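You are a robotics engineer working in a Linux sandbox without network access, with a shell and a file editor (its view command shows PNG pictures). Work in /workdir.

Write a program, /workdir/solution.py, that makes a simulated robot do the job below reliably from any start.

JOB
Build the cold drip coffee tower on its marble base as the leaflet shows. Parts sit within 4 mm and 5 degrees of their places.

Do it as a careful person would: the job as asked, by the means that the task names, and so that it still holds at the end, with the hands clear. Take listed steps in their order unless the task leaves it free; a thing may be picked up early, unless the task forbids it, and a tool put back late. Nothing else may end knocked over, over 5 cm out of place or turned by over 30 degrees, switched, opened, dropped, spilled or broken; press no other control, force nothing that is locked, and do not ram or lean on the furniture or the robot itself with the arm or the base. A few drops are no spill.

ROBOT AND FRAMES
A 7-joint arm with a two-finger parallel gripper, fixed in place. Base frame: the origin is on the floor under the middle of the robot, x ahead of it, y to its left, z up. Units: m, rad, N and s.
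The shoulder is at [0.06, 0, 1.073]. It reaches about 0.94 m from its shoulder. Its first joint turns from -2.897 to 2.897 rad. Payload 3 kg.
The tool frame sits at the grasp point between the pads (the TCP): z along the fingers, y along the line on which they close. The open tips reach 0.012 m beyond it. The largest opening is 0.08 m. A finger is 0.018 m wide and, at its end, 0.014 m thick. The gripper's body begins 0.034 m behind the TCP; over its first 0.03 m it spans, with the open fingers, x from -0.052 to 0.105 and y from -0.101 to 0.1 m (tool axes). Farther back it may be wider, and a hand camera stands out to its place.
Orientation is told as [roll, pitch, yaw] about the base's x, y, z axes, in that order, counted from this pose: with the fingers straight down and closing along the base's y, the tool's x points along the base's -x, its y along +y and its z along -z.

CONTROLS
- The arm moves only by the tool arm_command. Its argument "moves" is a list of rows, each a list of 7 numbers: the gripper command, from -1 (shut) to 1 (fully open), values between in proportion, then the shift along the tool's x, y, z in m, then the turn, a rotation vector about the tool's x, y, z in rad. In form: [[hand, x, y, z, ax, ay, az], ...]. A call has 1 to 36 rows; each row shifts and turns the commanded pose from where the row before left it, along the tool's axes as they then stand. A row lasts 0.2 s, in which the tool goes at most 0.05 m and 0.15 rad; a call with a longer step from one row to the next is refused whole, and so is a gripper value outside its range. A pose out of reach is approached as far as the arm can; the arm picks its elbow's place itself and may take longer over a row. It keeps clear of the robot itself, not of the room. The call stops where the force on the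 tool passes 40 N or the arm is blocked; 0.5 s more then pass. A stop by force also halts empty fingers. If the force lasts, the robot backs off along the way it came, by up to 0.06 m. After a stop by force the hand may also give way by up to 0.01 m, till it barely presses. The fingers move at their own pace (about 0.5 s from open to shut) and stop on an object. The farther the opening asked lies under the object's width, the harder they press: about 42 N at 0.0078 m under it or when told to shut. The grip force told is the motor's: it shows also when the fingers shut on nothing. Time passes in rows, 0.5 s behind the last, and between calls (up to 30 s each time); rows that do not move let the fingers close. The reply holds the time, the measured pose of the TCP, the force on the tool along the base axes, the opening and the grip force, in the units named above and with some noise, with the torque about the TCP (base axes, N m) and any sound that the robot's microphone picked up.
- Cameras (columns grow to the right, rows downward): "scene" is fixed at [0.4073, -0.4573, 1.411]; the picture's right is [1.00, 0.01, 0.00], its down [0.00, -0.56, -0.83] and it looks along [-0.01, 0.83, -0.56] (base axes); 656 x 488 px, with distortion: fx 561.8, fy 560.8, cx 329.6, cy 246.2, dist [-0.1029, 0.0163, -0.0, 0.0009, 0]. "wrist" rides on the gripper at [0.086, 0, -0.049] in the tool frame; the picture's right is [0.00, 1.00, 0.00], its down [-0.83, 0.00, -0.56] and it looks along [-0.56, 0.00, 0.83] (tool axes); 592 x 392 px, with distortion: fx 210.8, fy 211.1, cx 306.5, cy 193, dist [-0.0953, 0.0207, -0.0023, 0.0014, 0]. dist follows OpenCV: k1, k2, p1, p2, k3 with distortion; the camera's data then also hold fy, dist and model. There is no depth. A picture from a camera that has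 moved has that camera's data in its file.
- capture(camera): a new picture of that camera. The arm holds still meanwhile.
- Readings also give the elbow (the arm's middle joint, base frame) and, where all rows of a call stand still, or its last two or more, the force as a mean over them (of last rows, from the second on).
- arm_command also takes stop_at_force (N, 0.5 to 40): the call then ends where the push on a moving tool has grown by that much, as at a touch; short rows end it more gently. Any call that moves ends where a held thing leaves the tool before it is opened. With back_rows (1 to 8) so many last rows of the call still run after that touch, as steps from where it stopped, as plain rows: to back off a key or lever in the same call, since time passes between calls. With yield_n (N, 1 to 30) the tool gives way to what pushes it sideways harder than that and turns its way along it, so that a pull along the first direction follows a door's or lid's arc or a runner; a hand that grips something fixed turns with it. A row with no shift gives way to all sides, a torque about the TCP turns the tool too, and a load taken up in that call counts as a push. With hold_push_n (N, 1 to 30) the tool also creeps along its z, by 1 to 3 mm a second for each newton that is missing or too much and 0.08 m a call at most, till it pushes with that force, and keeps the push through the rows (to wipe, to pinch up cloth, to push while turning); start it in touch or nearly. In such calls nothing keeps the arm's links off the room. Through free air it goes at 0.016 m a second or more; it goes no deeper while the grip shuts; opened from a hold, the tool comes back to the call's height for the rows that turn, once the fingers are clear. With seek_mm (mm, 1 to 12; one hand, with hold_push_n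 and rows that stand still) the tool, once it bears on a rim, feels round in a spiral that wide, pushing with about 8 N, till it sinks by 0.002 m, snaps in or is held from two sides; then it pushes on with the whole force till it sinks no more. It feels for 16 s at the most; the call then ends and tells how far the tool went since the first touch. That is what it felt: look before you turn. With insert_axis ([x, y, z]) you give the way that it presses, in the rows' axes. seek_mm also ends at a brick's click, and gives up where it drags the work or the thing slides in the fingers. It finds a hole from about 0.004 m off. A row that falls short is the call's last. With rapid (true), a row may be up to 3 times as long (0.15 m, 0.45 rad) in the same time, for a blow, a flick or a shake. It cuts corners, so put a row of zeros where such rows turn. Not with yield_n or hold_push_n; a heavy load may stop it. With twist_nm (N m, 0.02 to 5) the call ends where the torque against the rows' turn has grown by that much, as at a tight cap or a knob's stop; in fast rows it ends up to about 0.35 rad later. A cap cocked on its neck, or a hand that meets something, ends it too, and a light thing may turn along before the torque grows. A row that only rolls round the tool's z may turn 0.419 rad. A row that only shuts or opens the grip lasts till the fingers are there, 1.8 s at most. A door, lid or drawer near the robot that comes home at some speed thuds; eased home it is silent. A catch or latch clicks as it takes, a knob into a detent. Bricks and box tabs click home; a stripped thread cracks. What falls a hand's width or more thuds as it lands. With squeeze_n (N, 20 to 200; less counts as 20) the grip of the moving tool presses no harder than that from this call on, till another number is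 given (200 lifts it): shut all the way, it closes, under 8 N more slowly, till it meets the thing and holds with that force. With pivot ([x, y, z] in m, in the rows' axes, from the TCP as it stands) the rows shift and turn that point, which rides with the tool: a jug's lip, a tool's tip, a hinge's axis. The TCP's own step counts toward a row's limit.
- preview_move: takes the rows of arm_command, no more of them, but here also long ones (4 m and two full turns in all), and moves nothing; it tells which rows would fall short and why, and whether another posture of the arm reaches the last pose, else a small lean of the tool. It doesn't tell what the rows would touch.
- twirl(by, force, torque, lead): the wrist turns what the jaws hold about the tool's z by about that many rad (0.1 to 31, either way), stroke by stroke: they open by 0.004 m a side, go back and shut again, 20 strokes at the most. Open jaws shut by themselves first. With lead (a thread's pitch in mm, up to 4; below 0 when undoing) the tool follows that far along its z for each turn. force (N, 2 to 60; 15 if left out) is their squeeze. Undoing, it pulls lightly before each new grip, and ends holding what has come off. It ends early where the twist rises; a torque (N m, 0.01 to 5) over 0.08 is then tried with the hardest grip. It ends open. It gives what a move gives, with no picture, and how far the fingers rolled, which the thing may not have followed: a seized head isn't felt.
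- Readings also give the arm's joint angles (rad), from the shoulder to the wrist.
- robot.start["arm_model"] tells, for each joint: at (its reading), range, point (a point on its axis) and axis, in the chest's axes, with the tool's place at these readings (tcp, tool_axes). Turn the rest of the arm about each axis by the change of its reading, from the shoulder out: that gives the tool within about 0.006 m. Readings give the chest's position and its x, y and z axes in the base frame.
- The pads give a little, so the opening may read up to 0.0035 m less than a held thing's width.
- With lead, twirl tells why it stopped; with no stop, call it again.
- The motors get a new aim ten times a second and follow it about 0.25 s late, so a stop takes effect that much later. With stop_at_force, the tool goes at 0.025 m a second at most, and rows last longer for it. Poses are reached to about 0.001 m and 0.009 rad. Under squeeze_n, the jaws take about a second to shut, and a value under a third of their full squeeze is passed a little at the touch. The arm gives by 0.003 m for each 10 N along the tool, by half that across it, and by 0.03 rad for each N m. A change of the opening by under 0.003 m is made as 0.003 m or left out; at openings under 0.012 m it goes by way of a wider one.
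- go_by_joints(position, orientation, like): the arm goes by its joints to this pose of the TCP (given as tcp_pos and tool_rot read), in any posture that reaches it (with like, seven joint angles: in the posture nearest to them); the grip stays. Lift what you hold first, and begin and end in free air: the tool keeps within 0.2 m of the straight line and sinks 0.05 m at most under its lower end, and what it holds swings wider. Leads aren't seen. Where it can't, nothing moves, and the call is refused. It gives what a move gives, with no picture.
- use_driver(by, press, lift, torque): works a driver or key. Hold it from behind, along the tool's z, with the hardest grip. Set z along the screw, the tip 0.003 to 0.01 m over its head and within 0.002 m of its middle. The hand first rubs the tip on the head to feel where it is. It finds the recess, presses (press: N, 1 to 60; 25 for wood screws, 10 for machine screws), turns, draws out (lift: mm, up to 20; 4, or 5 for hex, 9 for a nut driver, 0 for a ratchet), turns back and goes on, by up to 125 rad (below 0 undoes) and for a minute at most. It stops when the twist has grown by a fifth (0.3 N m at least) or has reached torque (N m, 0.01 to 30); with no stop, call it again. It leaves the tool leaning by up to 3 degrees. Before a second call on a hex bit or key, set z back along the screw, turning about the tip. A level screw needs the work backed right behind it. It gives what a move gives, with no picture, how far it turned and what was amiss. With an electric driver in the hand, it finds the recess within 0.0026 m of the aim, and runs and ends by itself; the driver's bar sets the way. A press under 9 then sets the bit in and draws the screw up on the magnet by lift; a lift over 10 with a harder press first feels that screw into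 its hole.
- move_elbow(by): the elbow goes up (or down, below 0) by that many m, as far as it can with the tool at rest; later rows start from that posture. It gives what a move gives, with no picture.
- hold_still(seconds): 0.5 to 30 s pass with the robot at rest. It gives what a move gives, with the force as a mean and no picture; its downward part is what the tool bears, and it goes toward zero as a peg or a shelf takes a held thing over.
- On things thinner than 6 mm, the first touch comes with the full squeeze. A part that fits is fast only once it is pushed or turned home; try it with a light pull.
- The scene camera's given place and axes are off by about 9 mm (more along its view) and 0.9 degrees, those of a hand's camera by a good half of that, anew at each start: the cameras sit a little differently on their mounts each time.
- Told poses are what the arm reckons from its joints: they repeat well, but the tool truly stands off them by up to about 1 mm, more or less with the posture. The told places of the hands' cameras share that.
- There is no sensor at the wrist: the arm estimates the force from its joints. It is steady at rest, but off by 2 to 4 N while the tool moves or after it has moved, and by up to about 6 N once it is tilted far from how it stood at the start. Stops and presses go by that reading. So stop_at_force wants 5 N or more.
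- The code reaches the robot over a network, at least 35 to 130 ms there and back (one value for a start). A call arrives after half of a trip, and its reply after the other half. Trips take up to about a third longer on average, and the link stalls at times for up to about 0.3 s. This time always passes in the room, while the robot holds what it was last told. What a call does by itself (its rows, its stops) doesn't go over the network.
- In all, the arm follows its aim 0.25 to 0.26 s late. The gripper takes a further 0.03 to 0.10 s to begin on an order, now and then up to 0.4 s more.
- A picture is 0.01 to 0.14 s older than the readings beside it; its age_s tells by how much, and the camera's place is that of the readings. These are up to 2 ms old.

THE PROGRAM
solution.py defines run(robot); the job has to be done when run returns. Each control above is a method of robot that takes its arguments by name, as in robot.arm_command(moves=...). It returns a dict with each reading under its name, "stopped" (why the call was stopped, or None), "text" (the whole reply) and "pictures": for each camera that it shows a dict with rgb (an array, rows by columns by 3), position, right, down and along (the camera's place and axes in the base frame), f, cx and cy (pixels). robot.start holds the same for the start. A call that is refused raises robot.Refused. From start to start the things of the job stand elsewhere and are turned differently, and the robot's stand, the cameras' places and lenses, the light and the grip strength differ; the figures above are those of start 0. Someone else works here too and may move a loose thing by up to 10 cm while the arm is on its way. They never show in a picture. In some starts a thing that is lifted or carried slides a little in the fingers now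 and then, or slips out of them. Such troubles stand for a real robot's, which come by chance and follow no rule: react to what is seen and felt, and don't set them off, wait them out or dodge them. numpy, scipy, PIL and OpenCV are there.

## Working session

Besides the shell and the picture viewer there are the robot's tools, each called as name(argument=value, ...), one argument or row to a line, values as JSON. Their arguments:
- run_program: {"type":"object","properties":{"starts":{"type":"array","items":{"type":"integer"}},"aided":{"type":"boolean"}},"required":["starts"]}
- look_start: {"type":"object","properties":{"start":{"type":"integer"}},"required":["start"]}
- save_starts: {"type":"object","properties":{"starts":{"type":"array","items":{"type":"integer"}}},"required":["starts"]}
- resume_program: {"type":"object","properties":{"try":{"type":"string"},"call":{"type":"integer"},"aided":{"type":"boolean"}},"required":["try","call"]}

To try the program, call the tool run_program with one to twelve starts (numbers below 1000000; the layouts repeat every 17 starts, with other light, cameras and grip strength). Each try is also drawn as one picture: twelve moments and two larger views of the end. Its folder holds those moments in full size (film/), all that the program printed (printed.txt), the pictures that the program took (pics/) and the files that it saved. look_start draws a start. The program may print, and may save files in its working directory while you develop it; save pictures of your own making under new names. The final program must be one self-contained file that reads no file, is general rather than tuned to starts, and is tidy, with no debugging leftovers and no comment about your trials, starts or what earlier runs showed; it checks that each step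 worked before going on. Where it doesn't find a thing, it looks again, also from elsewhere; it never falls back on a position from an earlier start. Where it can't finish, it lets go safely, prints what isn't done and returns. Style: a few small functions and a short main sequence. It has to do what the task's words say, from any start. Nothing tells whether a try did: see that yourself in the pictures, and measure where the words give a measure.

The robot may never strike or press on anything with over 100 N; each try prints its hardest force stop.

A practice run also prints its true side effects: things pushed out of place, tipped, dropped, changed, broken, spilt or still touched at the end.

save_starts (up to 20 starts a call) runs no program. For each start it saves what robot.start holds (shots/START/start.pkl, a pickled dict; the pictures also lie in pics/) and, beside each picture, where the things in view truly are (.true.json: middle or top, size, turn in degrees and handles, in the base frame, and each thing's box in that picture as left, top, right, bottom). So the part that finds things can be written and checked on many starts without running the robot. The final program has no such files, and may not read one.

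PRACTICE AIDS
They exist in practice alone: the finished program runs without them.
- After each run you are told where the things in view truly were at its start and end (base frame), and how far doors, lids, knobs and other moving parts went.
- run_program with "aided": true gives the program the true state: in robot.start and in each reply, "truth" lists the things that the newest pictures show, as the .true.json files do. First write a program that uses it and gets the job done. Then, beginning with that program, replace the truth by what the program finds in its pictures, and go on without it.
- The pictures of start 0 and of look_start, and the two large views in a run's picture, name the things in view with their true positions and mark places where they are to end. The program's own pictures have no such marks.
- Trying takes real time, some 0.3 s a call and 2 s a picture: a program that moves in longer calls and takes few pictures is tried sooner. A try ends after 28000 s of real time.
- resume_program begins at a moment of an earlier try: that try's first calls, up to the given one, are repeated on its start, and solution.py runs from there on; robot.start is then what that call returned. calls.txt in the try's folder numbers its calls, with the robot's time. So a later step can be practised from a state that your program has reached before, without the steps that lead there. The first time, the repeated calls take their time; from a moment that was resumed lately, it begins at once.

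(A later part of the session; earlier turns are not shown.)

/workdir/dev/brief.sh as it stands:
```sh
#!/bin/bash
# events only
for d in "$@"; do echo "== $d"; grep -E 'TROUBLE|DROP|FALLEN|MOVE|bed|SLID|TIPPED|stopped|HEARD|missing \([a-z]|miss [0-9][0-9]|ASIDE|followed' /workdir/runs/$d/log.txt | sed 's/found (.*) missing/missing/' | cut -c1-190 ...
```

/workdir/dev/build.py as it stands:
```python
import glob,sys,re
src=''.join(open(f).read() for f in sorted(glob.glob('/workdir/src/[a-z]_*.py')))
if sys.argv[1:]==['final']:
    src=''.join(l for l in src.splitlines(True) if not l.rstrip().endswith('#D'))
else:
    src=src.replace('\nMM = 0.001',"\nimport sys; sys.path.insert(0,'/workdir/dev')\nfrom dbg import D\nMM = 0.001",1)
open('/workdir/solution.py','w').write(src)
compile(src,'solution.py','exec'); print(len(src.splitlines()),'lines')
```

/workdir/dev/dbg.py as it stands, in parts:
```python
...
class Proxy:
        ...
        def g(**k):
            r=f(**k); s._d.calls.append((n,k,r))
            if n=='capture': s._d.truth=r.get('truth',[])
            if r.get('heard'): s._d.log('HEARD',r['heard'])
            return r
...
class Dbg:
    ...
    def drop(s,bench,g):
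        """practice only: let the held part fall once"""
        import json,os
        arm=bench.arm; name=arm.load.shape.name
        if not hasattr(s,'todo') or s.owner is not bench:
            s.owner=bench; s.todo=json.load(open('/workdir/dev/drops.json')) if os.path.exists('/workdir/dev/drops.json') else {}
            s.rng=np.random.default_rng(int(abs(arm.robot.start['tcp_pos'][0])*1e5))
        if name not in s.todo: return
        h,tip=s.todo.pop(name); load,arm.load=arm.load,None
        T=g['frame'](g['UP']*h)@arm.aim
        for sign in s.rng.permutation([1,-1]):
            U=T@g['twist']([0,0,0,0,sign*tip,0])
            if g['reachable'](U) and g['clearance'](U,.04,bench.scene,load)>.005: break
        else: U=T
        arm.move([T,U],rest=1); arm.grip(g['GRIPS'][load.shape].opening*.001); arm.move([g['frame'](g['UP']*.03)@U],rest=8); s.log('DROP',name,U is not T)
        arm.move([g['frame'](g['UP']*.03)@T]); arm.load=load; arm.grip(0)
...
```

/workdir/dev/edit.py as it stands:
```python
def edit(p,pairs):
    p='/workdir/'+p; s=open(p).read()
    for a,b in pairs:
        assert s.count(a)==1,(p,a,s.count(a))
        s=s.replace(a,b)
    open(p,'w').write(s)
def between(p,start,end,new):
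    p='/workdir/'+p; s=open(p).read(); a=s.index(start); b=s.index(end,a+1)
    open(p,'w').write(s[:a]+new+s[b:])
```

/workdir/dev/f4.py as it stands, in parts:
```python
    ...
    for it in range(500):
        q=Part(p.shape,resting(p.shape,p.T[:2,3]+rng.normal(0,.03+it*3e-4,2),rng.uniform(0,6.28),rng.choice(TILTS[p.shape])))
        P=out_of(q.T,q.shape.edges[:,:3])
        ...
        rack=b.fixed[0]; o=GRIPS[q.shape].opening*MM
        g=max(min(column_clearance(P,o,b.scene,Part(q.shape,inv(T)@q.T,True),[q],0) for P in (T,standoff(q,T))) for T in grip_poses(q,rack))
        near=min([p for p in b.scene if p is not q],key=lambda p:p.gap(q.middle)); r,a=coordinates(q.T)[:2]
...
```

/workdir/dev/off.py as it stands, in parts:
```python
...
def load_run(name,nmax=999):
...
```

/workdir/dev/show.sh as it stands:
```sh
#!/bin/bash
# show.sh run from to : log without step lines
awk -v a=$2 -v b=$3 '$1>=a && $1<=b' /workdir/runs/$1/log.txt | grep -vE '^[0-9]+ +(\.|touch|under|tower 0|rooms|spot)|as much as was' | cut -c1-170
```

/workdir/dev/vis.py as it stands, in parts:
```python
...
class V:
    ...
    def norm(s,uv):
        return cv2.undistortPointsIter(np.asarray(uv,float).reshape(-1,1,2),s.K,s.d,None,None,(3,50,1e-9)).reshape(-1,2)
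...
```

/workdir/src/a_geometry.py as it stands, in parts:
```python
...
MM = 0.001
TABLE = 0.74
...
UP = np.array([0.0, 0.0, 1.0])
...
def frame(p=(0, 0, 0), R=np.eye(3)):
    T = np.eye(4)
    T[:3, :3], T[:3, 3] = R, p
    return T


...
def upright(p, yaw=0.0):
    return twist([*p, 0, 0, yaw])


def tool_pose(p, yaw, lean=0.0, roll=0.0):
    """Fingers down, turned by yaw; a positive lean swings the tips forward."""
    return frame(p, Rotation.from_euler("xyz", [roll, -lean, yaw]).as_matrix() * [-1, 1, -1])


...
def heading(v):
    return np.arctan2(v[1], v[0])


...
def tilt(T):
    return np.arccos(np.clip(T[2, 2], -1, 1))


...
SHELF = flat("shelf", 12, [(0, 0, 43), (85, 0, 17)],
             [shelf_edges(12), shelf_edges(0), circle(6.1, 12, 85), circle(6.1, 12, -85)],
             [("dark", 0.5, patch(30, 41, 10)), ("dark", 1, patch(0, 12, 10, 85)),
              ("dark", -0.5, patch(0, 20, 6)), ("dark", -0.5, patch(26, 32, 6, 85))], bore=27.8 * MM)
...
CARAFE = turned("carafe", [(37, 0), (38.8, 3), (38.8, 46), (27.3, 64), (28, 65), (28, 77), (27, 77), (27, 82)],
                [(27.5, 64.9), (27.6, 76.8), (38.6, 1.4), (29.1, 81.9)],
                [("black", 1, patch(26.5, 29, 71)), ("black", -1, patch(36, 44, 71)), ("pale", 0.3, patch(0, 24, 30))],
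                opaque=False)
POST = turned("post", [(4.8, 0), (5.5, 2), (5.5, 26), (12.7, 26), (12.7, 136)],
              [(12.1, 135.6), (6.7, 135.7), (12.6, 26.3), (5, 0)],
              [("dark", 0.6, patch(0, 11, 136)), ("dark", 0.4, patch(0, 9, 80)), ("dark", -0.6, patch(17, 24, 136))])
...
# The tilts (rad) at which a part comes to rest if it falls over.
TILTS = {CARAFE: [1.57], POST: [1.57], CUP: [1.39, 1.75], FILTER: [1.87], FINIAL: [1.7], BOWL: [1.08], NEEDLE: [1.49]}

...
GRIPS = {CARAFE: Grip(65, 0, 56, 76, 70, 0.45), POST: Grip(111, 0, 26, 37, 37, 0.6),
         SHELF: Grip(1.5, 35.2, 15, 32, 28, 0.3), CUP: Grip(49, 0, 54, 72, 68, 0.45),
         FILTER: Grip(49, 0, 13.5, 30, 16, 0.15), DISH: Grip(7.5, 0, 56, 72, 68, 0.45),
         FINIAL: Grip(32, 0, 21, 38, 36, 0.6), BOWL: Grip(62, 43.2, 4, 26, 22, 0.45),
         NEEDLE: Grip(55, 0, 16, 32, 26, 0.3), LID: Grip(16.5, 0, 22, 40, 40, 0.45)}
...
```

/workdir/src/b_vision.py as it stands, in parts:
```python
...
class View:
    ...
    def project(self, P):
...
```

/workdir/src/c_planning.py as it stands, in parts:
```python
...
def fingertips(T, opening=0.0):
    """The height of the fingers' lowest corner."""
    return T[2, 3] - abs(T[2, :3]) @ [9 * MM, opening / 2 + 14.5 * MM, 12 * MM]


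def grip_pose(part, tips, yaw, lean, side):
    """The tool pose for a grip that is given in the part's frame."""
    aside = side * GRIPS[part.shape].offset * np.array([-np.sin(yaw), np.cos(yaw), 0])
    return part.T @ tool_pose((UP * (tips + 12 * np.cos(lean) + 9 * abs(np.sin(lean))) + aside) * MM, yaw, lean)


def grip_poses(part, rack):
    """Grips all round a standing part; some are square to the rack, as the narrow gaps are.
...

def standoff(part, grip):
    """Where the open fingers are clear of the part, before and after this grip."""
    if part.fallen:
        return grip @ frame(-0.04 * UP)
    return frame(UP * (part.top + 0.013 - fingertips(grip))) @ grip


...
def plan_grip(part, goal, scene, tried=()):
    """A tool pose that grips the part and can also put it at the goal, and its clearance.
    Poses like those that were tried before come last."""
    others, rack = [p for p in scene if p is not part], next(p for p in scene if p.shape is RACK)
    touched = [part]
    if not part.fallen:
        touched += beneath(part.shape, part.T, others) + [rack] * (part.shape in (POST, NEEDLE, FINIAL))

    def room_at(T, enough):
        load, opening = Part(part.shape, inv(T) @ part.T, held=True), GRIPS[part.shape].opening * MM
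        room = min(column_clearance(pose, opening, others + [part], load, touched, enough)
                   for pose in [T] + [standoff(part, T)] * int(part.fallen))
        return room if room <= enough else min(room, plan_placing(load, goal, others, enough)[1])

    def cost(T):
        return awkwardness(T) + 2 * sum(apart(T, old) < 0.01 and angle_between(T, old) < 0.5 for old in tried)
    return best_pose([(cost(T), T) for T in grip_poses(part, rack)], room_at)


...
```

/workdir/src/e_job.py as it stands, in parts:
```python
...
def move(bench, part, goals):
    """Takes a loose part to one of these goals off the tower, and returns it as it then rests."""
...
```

run_program(
  starts=[135,136,137],
  aided=true,
)

```text
start 135: the program ran to its end; ended at 711 s after 452 calls; force stops 0; side effects: none; picture: runs/028_start135/film.png
truly, at the start (base frame, m): marble tower base middle [0.606, 0.141, 0.758], turned 95.0 degrees; walnut post middle [0.661, -0.054, 0.81], turned -90.0 degrees; walnut post middle [0.661, -0.104, 0.81], turned -90.0 degrees; walnut post middle [0.661, -0.154, 0.81], turned -90.0 degrees; walnut post middle [0.661, -0.204, 0.81], turned -90.0 degrees; walnut ring shelf middle [0.524, -0.144, 0.746], turned -89.0 degrees; brass finial middle [0.452, 0.131, 0.766], turned -45.0 degrees; walnut ring shelf middle [0.413, -0.096, 0.746], turned -87.0 degrees; brass finial middle [0.581, -0.339, 0.766], turned -18.0 degrees; small glass carafe middle [0.501, 0.335, 0.781], turned 164.0 degrees; glass grounds cup middle [0.372, 0.244, 0.776], turned 112.0 degrees; steel filter disc middle [0.442, 0.06, 0.768], turned -132.0 degrees; white drip dish middle [0.379, 0.499, 0.749], turned 2.0 degrees; glass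 water bowl middle [0.613, 0.444, 0.782], turned -178.0 degrees; red valve needle middle [0.607, -0.179, 0.775], turned -90.0 degrees; walnut tower lid middle [0.494, 0.505, 0.756], turned -99.0 degrees
truly, at the end (base frame, m): marble tower base middle [0.606, 0.141, 0.758], turned 95.0 degrees; walnut post middle [0.661, -0.054, 0.81], turned -90.0 degrees; walnut post middle [0.661, -0.104, 0.81], turned -90.0 degrees; walnut post middle [0.661, -0.154, 0.81], turned -90.0 degrees; walnut post middle [0.661, -0.204, 0.81], turned -90.0 degrees; walnut ring shelf middle [0.524, -0.144, 0.746], turned -89.0 degrees; brass finial middle [0.452, 0.131, 0.766], turned -45.0 degrees; walnut ring shelf middle [0.413, -0.096, 0.746], turned -87.0 degrees; brass finial middle [0.581, -0.339, 0.766], turned -18.0 degrees; small glass carafe middle [0.48, 0.317, 0.793], turned 152.0 degrees; glass grounds cup middle [0.372, 0.244, 0.776], turned 112.0 degrees; steel filter disc middle [0.442, 0.06, 0.768], turned -132.0 degrees; white drip dish middle [0.379, 0.499, 0.749], turned 2.0 degrees; glass water bowl middle [0.613, 0.444, 0.782], turned -178.0 degrees; red valve needle middle [0.607, -0.179, 0.775], turned -90.0 degrees; walnut tower lid middle [0.494, 0.505, 0.756], turned -99.0 degrees
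Not done, because no carafe was found within reach: carafe, post, post, shelf, cup, filter, dish, post, post, shelf, finial, finial, bowl, needle, lid

start 136: the program ran to its end; ended at 993 s after 729 calls; force stops 0; side effects: dt filter on the floor; picture: runs/028_start136/film.png
truly, at the start (base frame, m): marble tower base middle [0.429, 0.436, 0.758], turned 84.0 degrees; walnut post middle [0.692, 0.449, 0.81], turned -44.0 degrees; walnut post middle [0.728, 0.414, 0.81], turned -44.0 degrees; walnut post middle [0.764, 0.38, 0.81], turned -44.0 degrees; walnut post middle [0.8, 0.345, 0.81], turned -44.0 degrees; walnut ring shelf middle [0.711, 0.231, 0.746], turned -44.0 degrees; brass finial middle [0.497, 0.609, 0.766], turned -15.0 degrees; walnut ring shelf middle [0.583, 0.196, 0.746], turned -44.0 degrees; brass finial middle [0.583, 0.343, 0.766], turned 32.0 degrees; small glass carafe middle [0.329, 0.614, 0.781], turned 41.0 degrees; glass grounds cup middle [0.582, 0.562, 0.776], turned -130.0 degrees; steel filter disc middle [0.126, 0.609, 0.768], turned 71.0 degrees; white drip dish middle [0.22, 0.523, 0.749], turned 168.0 degrees; glass water bowl middle [0.423, 0.693, 0.782], turned -37.0 degrees; red valve needle middle [0.745, 0.324, 0.775], turned -44.0 degrees; walnut tower lid middle [0.224, 0.674, 0.756], turned -40.0 degrees
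truly, at the end (base frame, m): marble tower base middle [0.429, 0.436, 0.758], turned 84.0 degrees; walnut post middle [0.439, 0.52, 0.812], turned 1.0 degrees; walnut post middle [0.42, 0.351, 0.812], turned 1.0 degrees; walnut post middle [0.764, 0.38, 0.81], turned -44.0 degrees; walnut post middle [0.8, 0.345, 0.81], turned -44.0 degrees; walnut ring shelf middle [0.711, 0.231, 0.746], turned -44.0 degrees; brass finial middle [0.522, 0.627, 0.753], turned -61.0 degrees; walnut ring shelf middle [0.429, 0.436, 0.886], turned 84.0 degrees; brass finial middle [0.583, 0.343, 0.766], turned 32.0 degrees; small glass carafe middle [0.429, 0.436, 0.811], turned -3.0 degrees; glass grounds cup middle [0.429, 0.436, 0.894], turned -126.0 degrees; steel filter disc middle [0.006, 0.361, 0.015], turned -83.0 degrees; white drip dish middle [0.22, 0.523, 0.749], turned 168.0 degrees; glass water bowl middle [0.423, 0.693, 0.782], turned -37.0 degrees; red valve needle middle [0.745, 0.324, 0.775], turned -44.0 degrees; walnut tower lid middle [0.224, 0.674, 0.756], turned -40.0 degrees
Not done, because no filter was found within reach: filter, dish, post, post, shelf, finial, finial, bowl, needle, lid

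start 137: the program ran to its end; ended at 606 s after 409 calls; force stops 0; side effects: none; picture: runs/028_start137/film.png
truly, at the start (base frame, m): marble tower base middle [0.284, 0.522, 0.758], turned -42.0 degrees; walnut post middle [0.576, 0.439, 0.81], turned -45.0 degrees; walnut post middle [0.612, 0.403, 0.81], turned -45.0 degrees; walnut post middle [0.647, 0.368, 0.81], turned -45.0 degrees; walnut post middle [0.683, 0.333, 0.81], turned -45.0 degrees; walnut ring shelf middle [0.534, 0.256, 0.746], turned -43.0 degrees; brass finial middle [0.495, 0.457, 0.766], turned -10.0 degrees; walnut ring shelf middle [0.423, 0.22, 0.746], turned -41.0 degrees; brass finial middle [0.701, 0.212, 0.766], turned 51.0 degrees; small glass carafe middle [0.319, 0.675, 0.781], turned 134.0 degrees; glass grounds cup middle [0.169, 0.437, 0.776], turned 72.0 degrees; steel filter disc middle [0.278, 0.36, 0.768], turned -178.0 degrees; white drip dish middle [0.032, 0.595, 0.749], turned -34.0 degrees; glass water bowl middle [0.155, 0.646, 0.782], turned 135.0 degrees; red valve needle middle [0.627, 0.312, 0.775], turned -45.0 degrees; walnut tower lid middle [0.078, 0.745, 0.756], turned 117.0 degrees
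truly, at the end (base frame, m): marble tower base middle [0.284, 0.522, 0.758], turned -42.0 degrees; walnut post middle [0.576, 0.439, 0.81], turned -45.0 degrees; walnut post middle [0.612, 0.403, 0.81], turned -45.0 degrees; walnut post middle [0.348, 0.466, 0.812], turned -103.0 degrees; walnut post middle [0.221, 0.579, 0.812], turned -90.0 degrees; walnut ring shelf middle [0.534, 0.256, 0.746], turned -43.0 degrees; brass finial middle [0.495, 0.457, 0.766], turned -10.0 degrees; walnut ring shelf middle [0.284, 0.521, 0.886], turned -42.0 degrees; brass finial middle [0.701, 0.212, 0.766], turned 51.0 degrees; small glass carafe middle [0.284, 0.522, 0.811], turned 134.0 degrees; glass grounds cup middle [0.284, 0.521, 0.894], turned 58.0 degrees; steel filter disc middle [0.325, 0.309, 0.755], turned -123.0 degrees; white drip dish middle [0.032, 0.595, 0.749], turned -34.0 degrees; glass water bowl middle [0.155, 0.646, 0.782], turned 135.0 degrees; red valve needle middle [0.627, 0.312, 0.775], turned -45.0 degrees; walnut tower lid middle [0.078, 0.745, 0.756], turned 117.0 degrees
Not done, because the filter is out of the hand's reach: filter, dish, post, post, shelf, finial, finial, bowl, needle, lid
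```

```bash
cd /workdir && dev/brief.sh 028_start135 028_start136 028_start137
```

```text
== 028_start135
85 DROP carafe True
87 TROUBLE the carafe has slipped out of the fingers
103 tower followed <1.0 0.9 0.7 y0.1>
103 missing (carafe)
140 missing (carafe)
177 missing (carafe)
177 TROUBLE no carafe was found within reach
193 missing (carafe)
230 missing (carafe)
267 missing (carafe)
267 TROUBLE no carafe was found within reach
283 missing (carafe)
320 missing (carafe)
357 missing (carafe)
357 TROUBLE no carafe was found within reach
373 missing (carafe)
410 missing (carafe)
447 missing (carafe)
447 TROUBLE no carafe was found within reach
== 028_start136
65 STEP 0 finial MOVE 13.3 [1.25 -0.00]
84 DROP finial True
86 TROUBLE the finial has slipped out of the fingers
103 missing ()
122 DROP carafe False
124 TROUBLE the carafe has slipped out of the fingers
140 tower followed <-0.6 -0.4 -0.4 y-0.2>
361 HEARD thud, thud
362 HEARD thud, thud
362 DROP filter False
364 TROUBLE the filter has slipped out of the fingers
380 missing (filter)
417 missing (filter)
454 missing (filter)
454 TROUBLE no filter was found within reach
470 missing (filter)
507 missing (filter)
544 missing (filter)
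544 TROUBLE no filter was found within reach
560 missing (filter)
597 missing (filter)
634 missing (filter)
634 TROUBLE no filter was found within reach
650 missing (filter)
687 missing (filter)
724 missing (filter)
724 TROUBLE no filter was found within reach
== 028_start137
87 DROP carafe False
89 TROUBLE the carafe has slipped out of the fingers
258  held 0.662 <0.2 0.4 -0.9 y0.1> d[1.66 0.11 0.30] tilt 0.2 SLID 
332 DROP filter False
334 TROUBLE the filter has slipped out of the fingers
350 missing ()
350  bed -1000 -1000
350 STEP 0 filter MOVE -1000 False
350 TROUBLE the filter is out of the hand's reach
368  bed -1000 -1000
368 STEP 0 filter MOVE -1000 False
368 TROUBLE the filter is out of the hand's reach
386  bed -1000 -1000
386 STEP 0 filter MOVE -1000 False
386 TROUBLE the filter is out of the hand's reach
404  bed -1000 -1000
404 STEP 0 filter MOVE -1000 False
404 TROUBLE the filter is out of the hand's reach
```

View /workdir/runs/028_start135/film.png

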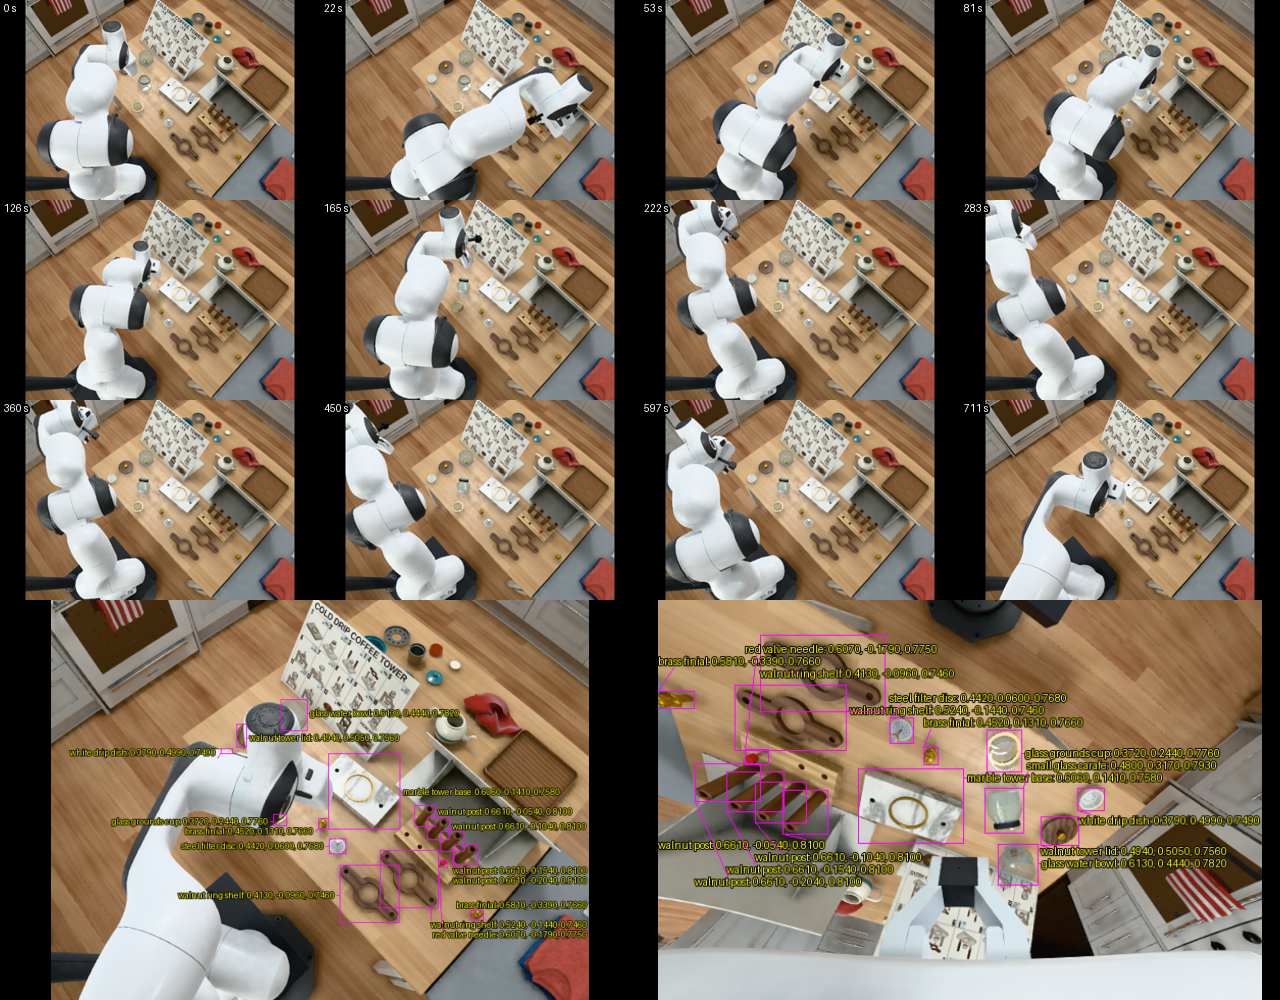

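```bash
cd /workdir/dev && cat > f6.py <<'E'
from off import *
name,a,nm=sys.argv[1],int(sys.argv[2]),sys.argv[3]
job,V,C=load_run(name); ims=[]
for i,v in [(i,v) for i,v in V.items() if a<i<=a+19][:4]:
    L=[t for t in v.truth if nm in t['name']]
    if not L: continue
    t=min(L,key=lambda t:norm(np.array(t['centre'][:2])-v.tool[:2,3])); print(i,t['centre'],t['tilt'],t['yaw'],t.get('foot_top_z'),t.get('size'))
    uv=v.project(np.array([t['centre']]))[0].astype(int); x,y=np.clip(uv-70,0,[592-140,392-140])
    ims.append(cv2.resize(np.ascontiguousarray(v.raw[y:y+140,x:x+140,::-1]),None,fx=2.2,fy=2.2,interpolation=cv2.INTER_CUBIC))
cv2.imwrite('../tmp/f6.png',np.hstack(ims))
E
OMP_NUM_THREADS=1 timeout 200 python3 f6.py 028_start135 87 carafe; cp ../tmp/f6.png ../tmp/f6a.png;  OMP_NUM_THREADS=1 timeout 200 python3 f6.py 027_start132 84 carafe; python3 -c "
import cv2,numpy as np
cv2.imwrite('../tmp/f6.png',np.vstack([cv2.imread('../tmp/f6a.png'),cv2.imread('../tmp/f6.png')]))"
```

```text
91 [0.48, 0.317, 0.793] 53 152.0 [0.725, 0.861] [0.078, 0.078, 0.082]
95 [0.48, 0.317, 0.793] 53 152.0 [0.725, 0.861] [0.078, 0.078, 0.082]
99 [0.48, 0.317, 0.793] 53 152.0 [0.725, 0.861] [0.078, 0.078, 0.082]
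103 [0.48, 0.317, 0.793] 53 152.0 [0.725, 0.861] [0.078, 0.078, 0.082]
88 [0.461, 0.602, 0.788] 72 -130.0 [0.732, 0.844] [0.078, 0.078, 0.082]
92 [0.461, 0.602, 0.788] 72 -130.0 [0.732, 0.844] [0.078, 0.078, 0.082]
96 [0.461, 0.602, 0.788] 72 -130.0 [0.732, 0.844] [0.078, 0.078, 0.082]
100 [0.461, 0.602, 0.788] 72 -130.0 [0.732, 0.844] [0.078, 0.078, 0.082]
```

View /workdir/tmp/f6.png

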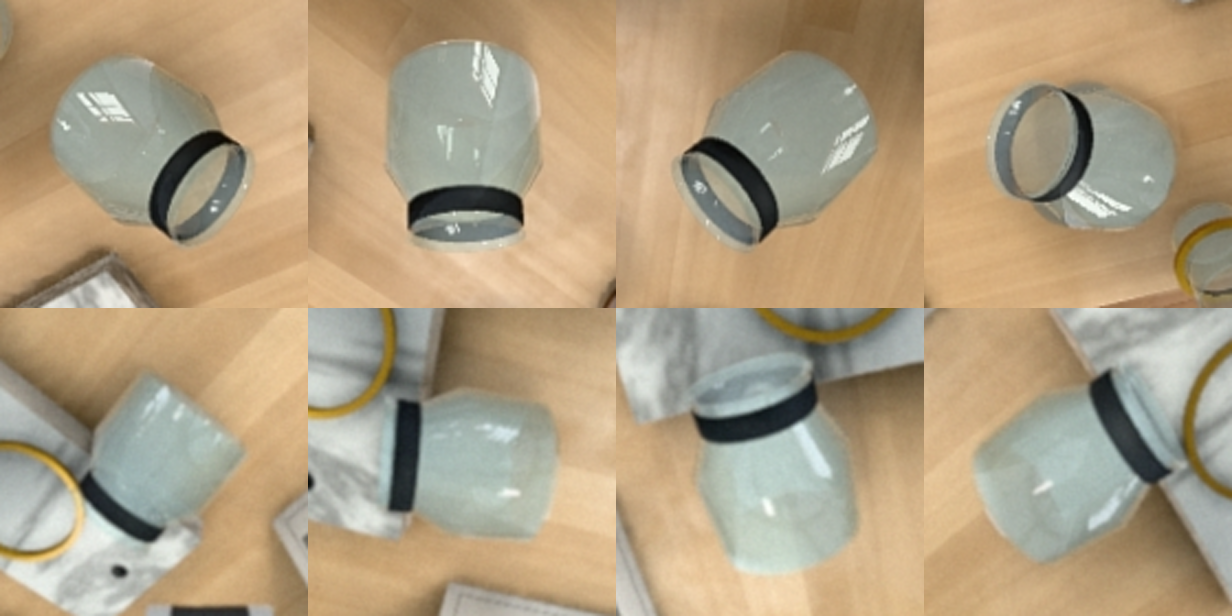

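```bash
cd /workdir/dev && python3 - <<'E'
from edit import *
P='src/c_planning.py'
between(P,'def grip_pose(','def standoff','''def standing_grips(part, rack):
    """Grips all round the part; some are square to the rack, as the narrow gaps are."""
    grip, square = GRIPS[part.shape], heading((part if part.shape is SHELF else rack).T[:, 0])
    for turn, lean, aside in product(np.radians(np.arange(0, 360, 10)), np.arange(-4, 5) * 0.15, {grip.offset, -grip.offset}):
        if abs(lean) <= grip.lean + 0.01 and (part.shape is not SHELF or abs(np.cos(turn)) > 0.7):
            height = (grip.tips + 12 * np.cos(lean) + 9 * abs(np.sin(lean))) * MM
            yield tool_pose(part.T[:3, 3] + UP * height, square + turn, lean) @ frame([0, aside * MM, 0])


def fallen_grips(part):
    """Grips across the part's axis, from about straight above to slanting from its top end."""
    grip = GRIPS[part.shape]
    places = [(grip.tips * MM + part.shape.height) / 2] + [0.09, 0.06] * (part.shape is POST)
    for z, roll, lean, flip, aside in product(places, (0, -0.25, 0.25), np.arange(tilt(part.T) + 0.3, 0, -0.1),
                                              (0, np.pi), {grip.offset, -grip.offset}):
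        T = part.T @ tool_pose(UP * z, roll, lean) @ upright([0, aside * MM, -4 * MM], flip)
        lift = max(TABLE + 1.5 * MM - fingertips(T, grip.opening * MM), 2 * MM)
        if lift * -T[2, 2] < 4.5 * MM:      # else the pads would hold it by their very tips
            yield frame(UP * lift) @ T


''')
edit(P,[("for T in grip_poses(part, rack)], room_at)","for T in grips], room_at)"),
('''    touched = [part]
    if not part.fallen:
''','''    grips, touched = fallen_grips(part) if part.fallen else standing_grips(part, rack), [part]
    if not part.fallen:
''')])
edit('src/a_geometry.py',[("TILTS = {CARAFE: [1.57],","TILTS = {CARAFE: [0.93, 1.25, 1.57],")])
edit('dev/f4.py',[("grip_poses(q,rack)","fallen_grips(q)"),("rng.choice(TILTS[p.shape])","TILTS[p.shape][-1]")])
edit('dev/dbg.py',[("        arm.move([T,U],rest=1);","        arm.move([T,U],rest=1);")])
E
OMP_NUM_THREADS=1 timeout 570 python3 f4.py 13,6,14,1
```

```text
== 13 bowl
FAIL g0 r0.81 h-1.1 lid95 13s | 6(0.5>-0.6) 1s | 1(0.3>-0.8) 42s | FAIL g-1 r0.63 h-1.5 lid75 43s | 16(0.7>-0.4) 0s | 16(0.7>-0.4) 1s | 1(-0.3>0.8) 30s | 9(0.5>-0.6) 1s | 9(0.5>-0.6) 0s | FAIL g-3 r0.80 h-0.8 card'119 11s | FAIL g0 r0.71 h0.5 lid82 18s | 9(0.5>-0.6) 1s | 16(-0.7>0.4) 0s | FAIL g-4 r0.82 h1.0 card'43 7s
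== 6 filter
mv9(-0.8>0.6) 26(-0.0>-0.0) 2s | FAIL g-1 r0.57 h-2.7 finia67 5s | mv30(-0.0>-0.0) mv9(-0.8>0.6) 26(-0.0>-0.0) 35s | mv9(-0.8>0.6) 17(-0.0>-0.0) 2s | mv1(-0.2>-0.2) mv2(-0.8>0.6) 26(-0.0>-0.0) 13s | mv9(-0.8>0.6) 26(-0.0>-0.0) 3s | mv2(-0.3>-0.3) mv9(-0.8>0.6) 24(-0.2>-0.1) 8s | mv5(0.0>0.0) mv9(-0.8>0.6) 26(-0.0>-0.0) 22s | mv19(-0.0>-0.0) mv9(-0.8>0.6) 18(-0.0>-0.0) 40s | mv9(-0.8>0.6) 26(-0.0>-0.0) 2s | mv9(-0.8>0.6) 26(-0.0>-0.0) 1s | FAIL g-2 r0.62 h-2.9 lid37 5s | mv16(0.3>0.3) mv9(-0.8>0.6) 26(-0.0>-0.0) 27s | mv11(-0.1>-0.1) mv9(-0.8>0.6) 24(-0.1>-0.1) 27s
== 14 needle
FAIL g-10 r0.76 h-0.7 rack-6 3s | FAIL g-17 r0.58 h1.4 rack26 5s | mv2(-0.6>0.9) 19(-0.0>-0.0) 10s | FAIL g-18 r0.62 h0.5 rack15 3s | mv2(0.0>0.0) mv10(-0.7>0.8) 19(-0.0>-0.0) 5s | FAIL g-12 r0.52 h-0.5 rack28 7s | mv6(-0.6>0.9) 19(-0.0>-0.0) 0s | mv7(0.0>0.0) mv11(-0.6>0.9) 19(-0.0>-0.0) 13s | mv21(-0.0>-0.0) mv11(-0.7>0.8) 19(-0.0>-0.0) 12s | mv0(0.2>0.2) mv12(-0.7>0.8) 19(-0.0>-0.0) 8s | FAIL g-15 r0.68 h2.1 rack9 7s | mv0(-0.0>-0.0) mv12(-0.7>0.8) 19(-0.0>-0.0) 8s | mv5(-0.7>0.8) 19(-0.0>-0.0) 0s | FAIL g-14 r0.60 h2.5 rack-2 6s
== 1 carafe
13(-0.7>0.9) 1s | 13(0.6>-1.0) 0s | 13(-0.7>0.9) 1s | mv11(-0.2>-0.2) 12(-0.6>1.0) 11s | 10(-0.6>1.0) 0s | mv11(0.2>0.2) 13(-0.7>0.9) 7s | 3(-0.7>0.9) 15s | mv12(-0.3>-0.3) 13(-0.7>0.9) 12s | 13(-0.7>0.9) 1s | mv4(-0.0>-0.0) 11(-0.6>1.0) 8s | mv0(-0.2>-0.2) 5(-0.6>1.0) 12s | FAIL g-8 r0.75 h2.4 bowl57 4s | mv11(-0.2>-0.2) 13(-0.6>1.0) 8s | 12(-0.6>1.0) 1s
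```

```bash
cd /workdir && python3 - <<'E'
import sys; sys.path.insert(0,'dev')
from edit import *
edit('dev/dbg.py',[("            if g['reachable'](U) and g['clearance'](U,.04,bench.scene,load)>.005: break","            if g['posture'](U)[5]>.2 and abs(g['posture'](U)[4])<2.5 and g['clearance'](U,.04,bench.scene,load)>.003: break")])
E
echo '{"carafe":[0.04,1.2],"cup":[0.05,1.2],"finial":[0.01,0],"bowl":[0.04,0]}' > dev/drops.json; python3 dev/build.py
```

```text
1386 lines
```

run_program(
  starts=[138,139,140],
  aided=true,
)

```text
start 138: the program ran to its end; ended at 1207 s after 879 calls; force stops 1, the hardest at 40 N; side effects: none; picture: runs/029_start138/film.png
truly, at the start (base frame, m): marble tower base middle [0.563, 0.122, 0.758], turned -94.0 degrees; walnut post middle [0.657, -0.055, 0.81], turned -90.0 degrees; walnut post middle [0.657, -0.105, 0.81], turned -90.0 degrees; walnut post middle [0.657, -0.155, 0.81], turned -90.0 degrees; walnut post middle [0.657, -0.205, 0.81], turned -90.0 degrees; walnut ring shelf middle [0.513, -0.177, 0.746], turned -89.0 degrees; brass finial middle [0.457, 0.176, 0.766], turned -62.0 degrees; walnut ring shelf middle [0.408, -0.104, 0.746], turned -85.0 degrees; brass finial middle [0.603, -0.105, 0.768], turned -90.0 degrees; small glass carafe middle [0.577, 0.354, 0.781], turned 77.0 degrees; glass grounds cup middle [0.378, 0.116, 0.776], turned -145.0 degrees; steel filter disc middle [0.413, 0.291, 0.768], turned -94.0 degrees; white drip dish middle [0.383, 0.439, 0.749], turned 166.0 degrees; glass water bowl middle [0.617, 0.529, 0.782], turned -146.0 degrees; red valve needle middle [0.603, -0.18, 0.775], turned -90.0 degrees; walnut tower lid middle [0.442,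 0.558, 0.756], turned -81.0 degrees
truly, at the end (base frame, m): marble tower base middle [0.563, 0.122, 0.758], turned -94.0 degrees; walnut post middle [0.556, 0.037, 0.934], turned -72.0 degrees; walnut post middle [0.569, 0.207, 0.934], turned -89.0 degrees; walnut post middle [0.556, 0.037, 0.812], turned -132.0 degrees; walnut post middle [0.569, 0.207, 0.812], turned -104.0 degrees; walnut ring shelf middle [0.562, 0.122, 1.008], turned -94.0 degrees; brass finial middle [0.556, 0.037, 1.014], turned -61.0 degrees; walnut ring shelf middle [0.562, 0.122, 0.886], turned -94.0 degrees; brass finial middle [0.569, 0.207, 1.014], turned -120.0 degrees; small glass carafe middle [0.563, 0.122, 0.811], turned 30.0 degrees; glass grounds cup middle [0.563, 0.122, 0.894], turned -174.0 degrees; steel filter disc middle [0.563, 0.123, 0.89], turned -125.0 degrees; white drip dish middle [0.563, 0.122, 0.932], turned 137.0 degrees; glass water bowl middle [0.561, 0.122, 1.034], turned -88.0 degrees; red valve needle middle [0.561, 0.122, 1.031], turned -55.0 degrees; walnut tower lid middle [0.561, 0.121, 1.086], turned -126.0 degrees

start 139: the program ran to its end; ended at 1241 s after 893 calls; force stops 0; side effects: none; picture: runs/029_start139/film.png
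truly, at the start (base frame, m): marble tower base middle [0.345, 0.451, 0.758], turned -64.0 degrees; walnut post middle [0.539, 0.39, 0.81], turned -45.0 degrees; walnut post middle [0.574, 0.355, 0.81], turned -45.0 degrees; walnut post middle [0.609, 0.32, 0.81], turned -45.0 degrees; walnut post middle [0.645, 0.284, 0.81], turned -45.0 degrees; walnut ring shelf middle [0.529, 0.197, 0.746], turned -41.0 degrees; brass finial middle [0.683, 0.222, 0.766], turned 112.0 degrees; walnut ring shelf middle [0.379, 0.183, 0.746], turned -41.0 degrees; brass finial middle [0.27, 0.272, 0.766], turned -61.0 degrees; small glass carafe middle [0.238, 0.63, 0.781], turned -180.0 degrees; glass grounds cup middle [0.181, 0.388, 0.776], turned 179.0 degrees; steel filter disc middle [-0.002, 0.537, 0.768], turned 91.0 degrees; white drip dish middle [0.113, 0.511, 0.749], turned 66.0 degrees; glass water bowl middle [0.122, 0.762, 0.782], turned -57.0 degrees; red valve needle middle [0.589, 0.264, 0.775], turned -45.0 degrees; walnut tower lid middle [0.064, 0.643, 0.756], turned -45.0 degrees
truly, at the end (base frame, m): marble tower base middle [0.345, 0.451, 0.758], turned -64.0 degrees; walnut post middle [0.307, 0.528, 0.812], turned 122.0 degrees; walnut post middle [0.383, 0.375, 0.812], turned 45.0 degrees; walnut post middle [0.307, 0.528, 0.934], turned 51.0 degrees; walnut post middle [0.382, 0.375, 0.934], turned -14.0 degrees; walnut ring shelf middle [0.345, 0.452, 1.008], turned -64.0 degrees; brass finial middle [0.383, 0.375, 1.014], turned 110.0 degrees; walnut ring shelf middle [0.345, 0.452, 0.886], turned -64.0 degrees; brass finial middle [0.307, 0.528, 1.014], turned -47.0 degrees; small glass carafe middle [0.344, 0.451, 0.811], turned -163.0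 degrees; glass grounds cup middle [0.345, 0.451, 0.894], turned -166.0 degrees; steel filter disc middle [0.346, 0.451, 0.89], turned 48.0 degrees; white drip dish middle [0.345, 0.451, 0.932], turned 41.0 degrees; glass water bowl middle [0.345, 0.452, 1.034], turned -83.0 degrees; red valve needle middle [0.345, 0.452, 1.031], turned -16.0 degrees; walnut tower lid middle [0.345, 0.451, 1.086], turned -74.0 degrees

start 140: the program ran to its end; ended at 1012 s after 718 calls; force stops 0; side effects: none; picture: runs/029_start140/film.png
truly, at the start (base frame, m): marble tower base middle [0.441, 0.115, 0.758], turned 72.0 degrees; walnut post middle [0.666, -0.118, 0.81], turned -92.0 degrees; walnut post middle [0.664, -0.168, 0.81], turned -92.0 degrees; walnut post middle [0.662, -0.218, 0.81], turned -92.0 degrees; walnut post middle [0.66, -0.268, 0.81], turned -92.0 degrees; walnut ring shelf middle [0.513, -0.244, 0.746], turned -85.0 degrees; brass finial middle [0.639, 0.108, 0.766], turned -173.0 degrees; walnut ring shelf middle [0.397, -0.138, 0.746], turned -91.0 degrees; brass finial middle [0.699, 0.1, 0.766], turned -49.0 degrees; small glass carafe middle [0.616, 0.286, 0.781], turned -111.0 degrees; glass grounds cup middle [0.609, 0.003, 0.776], turned -26.0 degrees; steel filter disc middle [0.603, 0.178, 0.768], turned -148.0 degrees; white drip dish middle [0.45, 0.366, 0.749], turned -109.0 degrees; glass water bowl middle [0.598, 0.404, 0.782], turned -85.0 degrees; red valve needle middle [0.607, -0.241, 0.775], turned -92.0 degrees; walnut tower lid middle [0.461, 0.491, 0.756], turned -66.0 degrees
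truly, at the end (base frame, m): marble tower base middle [0.441, 0.115, 0.758], turned 72.0 degrees; walnut post middle [0.416, 0.034, 0.934], turned -76.0 degrees; walnut post middle [0.468, 0.196, 0.934], turned -107.0 degrees; walnut post middle [0.416, 0.035, 0.812], turned -167.0 degrees; walnut post middle [0.467, 0.196, 0.812], turned -14.0 degrees; walnut ring shelf middle [0.442, 0.115, 1.008], turned -108.0 degrees; brass finial middle [0.636, 0.135, 0.753], turned -175.0 degrees; walnut ring shelf middle [0.441, 0.116, 0.886], turned -108.0 degrees; brass finial middle [0.468, 0.196, 1.014], turned -80.0 degrees; small glass carafe middle [0.441, 0.116, 0.811], turned -157.0 degrees; glass grounds cup middle [0.441, 0.115, 0.894], turned -40.0 degrees; steel filter disc middle [0.442, 0.116, 0.89], turned -149.0 degrees; white drip dish middle [0.441, 0.115, 0.932], turned -138.0 degrees; glass water bowl middle [0.598, 0.404, 0.782], turned -85.0 degrees; red valve needle middle [0.607, -0.241, 0.775], turned -92.0 degrees; walnut tower lid middle [0.461, 0.491, 0.756], turned -66.0 degrees
Not done, because no finial was found within reach: finial, bowl, needle, lid
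```

```bash
cd /workdir && dev/brief.sh 029_start138 029_start139 029_start140
```

```text
== 029_start138
87 DROP carafe False
89 TROUBLE the carafe has slipped out of the fingers
105 tower followed <-0.1 -0.2 -0.9 y-0.4>
130  held 0.299 <0.2 0.4 -0.1> d[5.76 0.04 0.02] tilt 0.4 SLID tipped 0.43
297 HEARD thud
298 DROP cup False
300 TROUBLE the cup has slipped out of the fingers
316 tower followed <-0.3 0.1 -0.5 y-0.4>
600 DROP finial True
602 TROUBLE the finial has slipped out of the fingers
634 stopped in row 2: the force on the tool passed its limit at 40 N (the readings are from af [3.10 1.70 0.10] [0.60 -0.10 0.79]
735 DROP bowl True
737 TROUBLE the bowl has slipped out of the fingers
753 missing ()
== 029_start139
83 DROP carafe False
85 TROUBLE the carafe has slipped out of the fingers
101 tower followed <-0.0 0.4 -0.8 y0.5>
290 HEARD thud
291 DROP cup False
293 TROUBLE the cup has slipped out of the fingers
309 tower followed <-0.5 -0.0 -0.2 y0.3>
368 TROUBLE the filter is not where it was
461  held 0.655 <-0.6 0.3 -0.0 T1> d[0.05 0.66 4.87] tilt 0.1 SLID 
500  held 0.572 <-1.0 -1.1 2.0 T1> d[-2.93 1.15 0.94] tilt 0.6 SLID 
621 DROP finial True
623 TROUBLE the finial has slipped out of the fingers
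745 DROP bowl True
747 TROUBLE the bowl has slipped out of the fingers
== 029_start140
78 DROP carafe False
80 TROUBLE the carafe has slipped out of the fingers
96 tower followed <0.6 0.1 -1.1 y0.5>
246  held 0.708 <0.9 0.3 -0.6 y0.4> d[1.64 0.25 0.53] tilt 0.3 SLID 
282 DROP cup False
284 TROUBLE the cup has slipped out of the fingers
300 tower followed <0.3 0.2 -0.1 y0.2>
585 DROP finial True
587 TROUBLE the finial has slipped out of the fingers
603 tower followed <0.5 -0.0 -0.4 y0.3>
603 missing ()
603  bed -1000 -1000
643  bed -1000 -1000
643 TROUBLE no finial was found within reach
659  bed -1000 -1000
659 TROUBLE no finial was found within reach
677  bed -1000 -1000
677 TROUBLE no finial was found within reach
695  bed -1000 -1000
695 TROUBLE no finial was found within reach
713  bed -1000 -1000
713 TROUBLE no finial was found within reach
```

```bash
cd /workdir && dev/show.sh 029_start138 598 660; echo; dev/show.sh 029_start138 735 800; echo; dev/show.sh 029_start139 355 400; echo;  dev/show.sh 029_start139 621 680
```

```text
600 DROP finial True
602 TROUBLE the finial has slipped out of the fingers
618 found ((finial <-0.1 -0.2 -1.9>)) missing ()
618 STEP 11 finial 20.9 [1.24 0.45]
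622  seen 0.385 <-0.1 0.9 -1.7>
624  seen 0.327 <-0.1 0.7 -1.1>
634 stopped in row 2: the force on the tool passed its limit at 40 N (the readings are from af [3.10 1.70 0.10] [0.60 -0.10 0.79]
634  width 0.0212 [3.10 1.70 0.10]
635  placing 40 [0.12 0.45]
640  held 0.464 <1.9 1.6 -0.2> d[-0.66 0.39 -0.51] tilt 0.3  
642  held 0.433 <1.5 1.5 -0.1> d[-0.17 0.06 -0.08] tilt 0.1  

735 DROP bowl True
737 TROUBLE the bowl has slipped out of the fingers
753 found ((bowl FALLEN <0.7 -0.5 0.0 T62>)) missing ()
753 STEP 13 bowl 9.72 [-1.44 -0.47]
759  seen 0.226 <0.2 -0.2 -0.5 T62>
761  seen 0.24 <0.9 -0.1 -0.8 T62>
775  width 0.0029 [1.20 0.90 2.00]
776  placing 19.3 [0.09 0.59]
781  held 0.239 <1.2 0.8 -0.3 T1> d[1.32 -0.12 1.32] tilt 0.4  
783  held 0.255 <1.9 0.5 -0.2 T1> d[-0.07 -0.34 0.25] tilt 0.4  
798  down -0.462 <2.1 1.3 -31.4 T1> [2.80 -0.70 7.50]

357  down 0.341 <0.7 0.5 -43.3> [-3.30 -1.30 10.9]
362  placed 0.459 <-0.8 0.1 -0.4> d[-0.10 -0.31 0.00] tilt 0.0
362 STEP 6 filter 27 [-0.03 -0.00]
366  seen 0.613 <-0.1 -0.4 0.7>
368  seen 0.0254 <54.9 -32.3 -0.6>
368 TROUBLE the filter is not where it was
384 found ((filter <-0.0 0.1 -1.3>)) missing ()
384 STEP 6 filter 27 [0.06 -0.00]
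389  seen 0.637 <0.3 -0.2 -0.4>
391  seen 0.551 <0.2 -0.3 -0.5>
399  width 0.0126 [-0.40 0.70 0.60]
400  placing 27.3 [0.02 -0.00]

621 DROP finial True
623 TROUBLE the finial has slipped out of the fingers
639 found ((finial <-0.6 -0.0 -0.5>)) missing ()
639 STEP 11 finial 25.5 [0.05 -0.15]
644  seen 0.605 <-0.2 -0.0 0.2>
646  seen 0.546 <-0.3 0.1 0.1>
654  width 0.0211 [-2.80 0.90 1.20]
655  placing 40 [0.07 -0.15]
659  held 0.554 <-0.8 0.0 0.6 T1> d[-0.54 -0.00 -0.08] tilt 0.7  
661  held 0.535 <-0.5 0.3 -0.3> d[0.22 -0.04 0.01] tilt 0.1  
675  down 0.256 <-0.1 1.4 -35.2> [-1.20 -0.20 7.60]
680  placed 0.436 <-0.4 0.1 -0.4> d[-0.07 0.48 0.00] tilt 0.0
680 STEP 12 finial 13.9 [0.45 -0.15]
```

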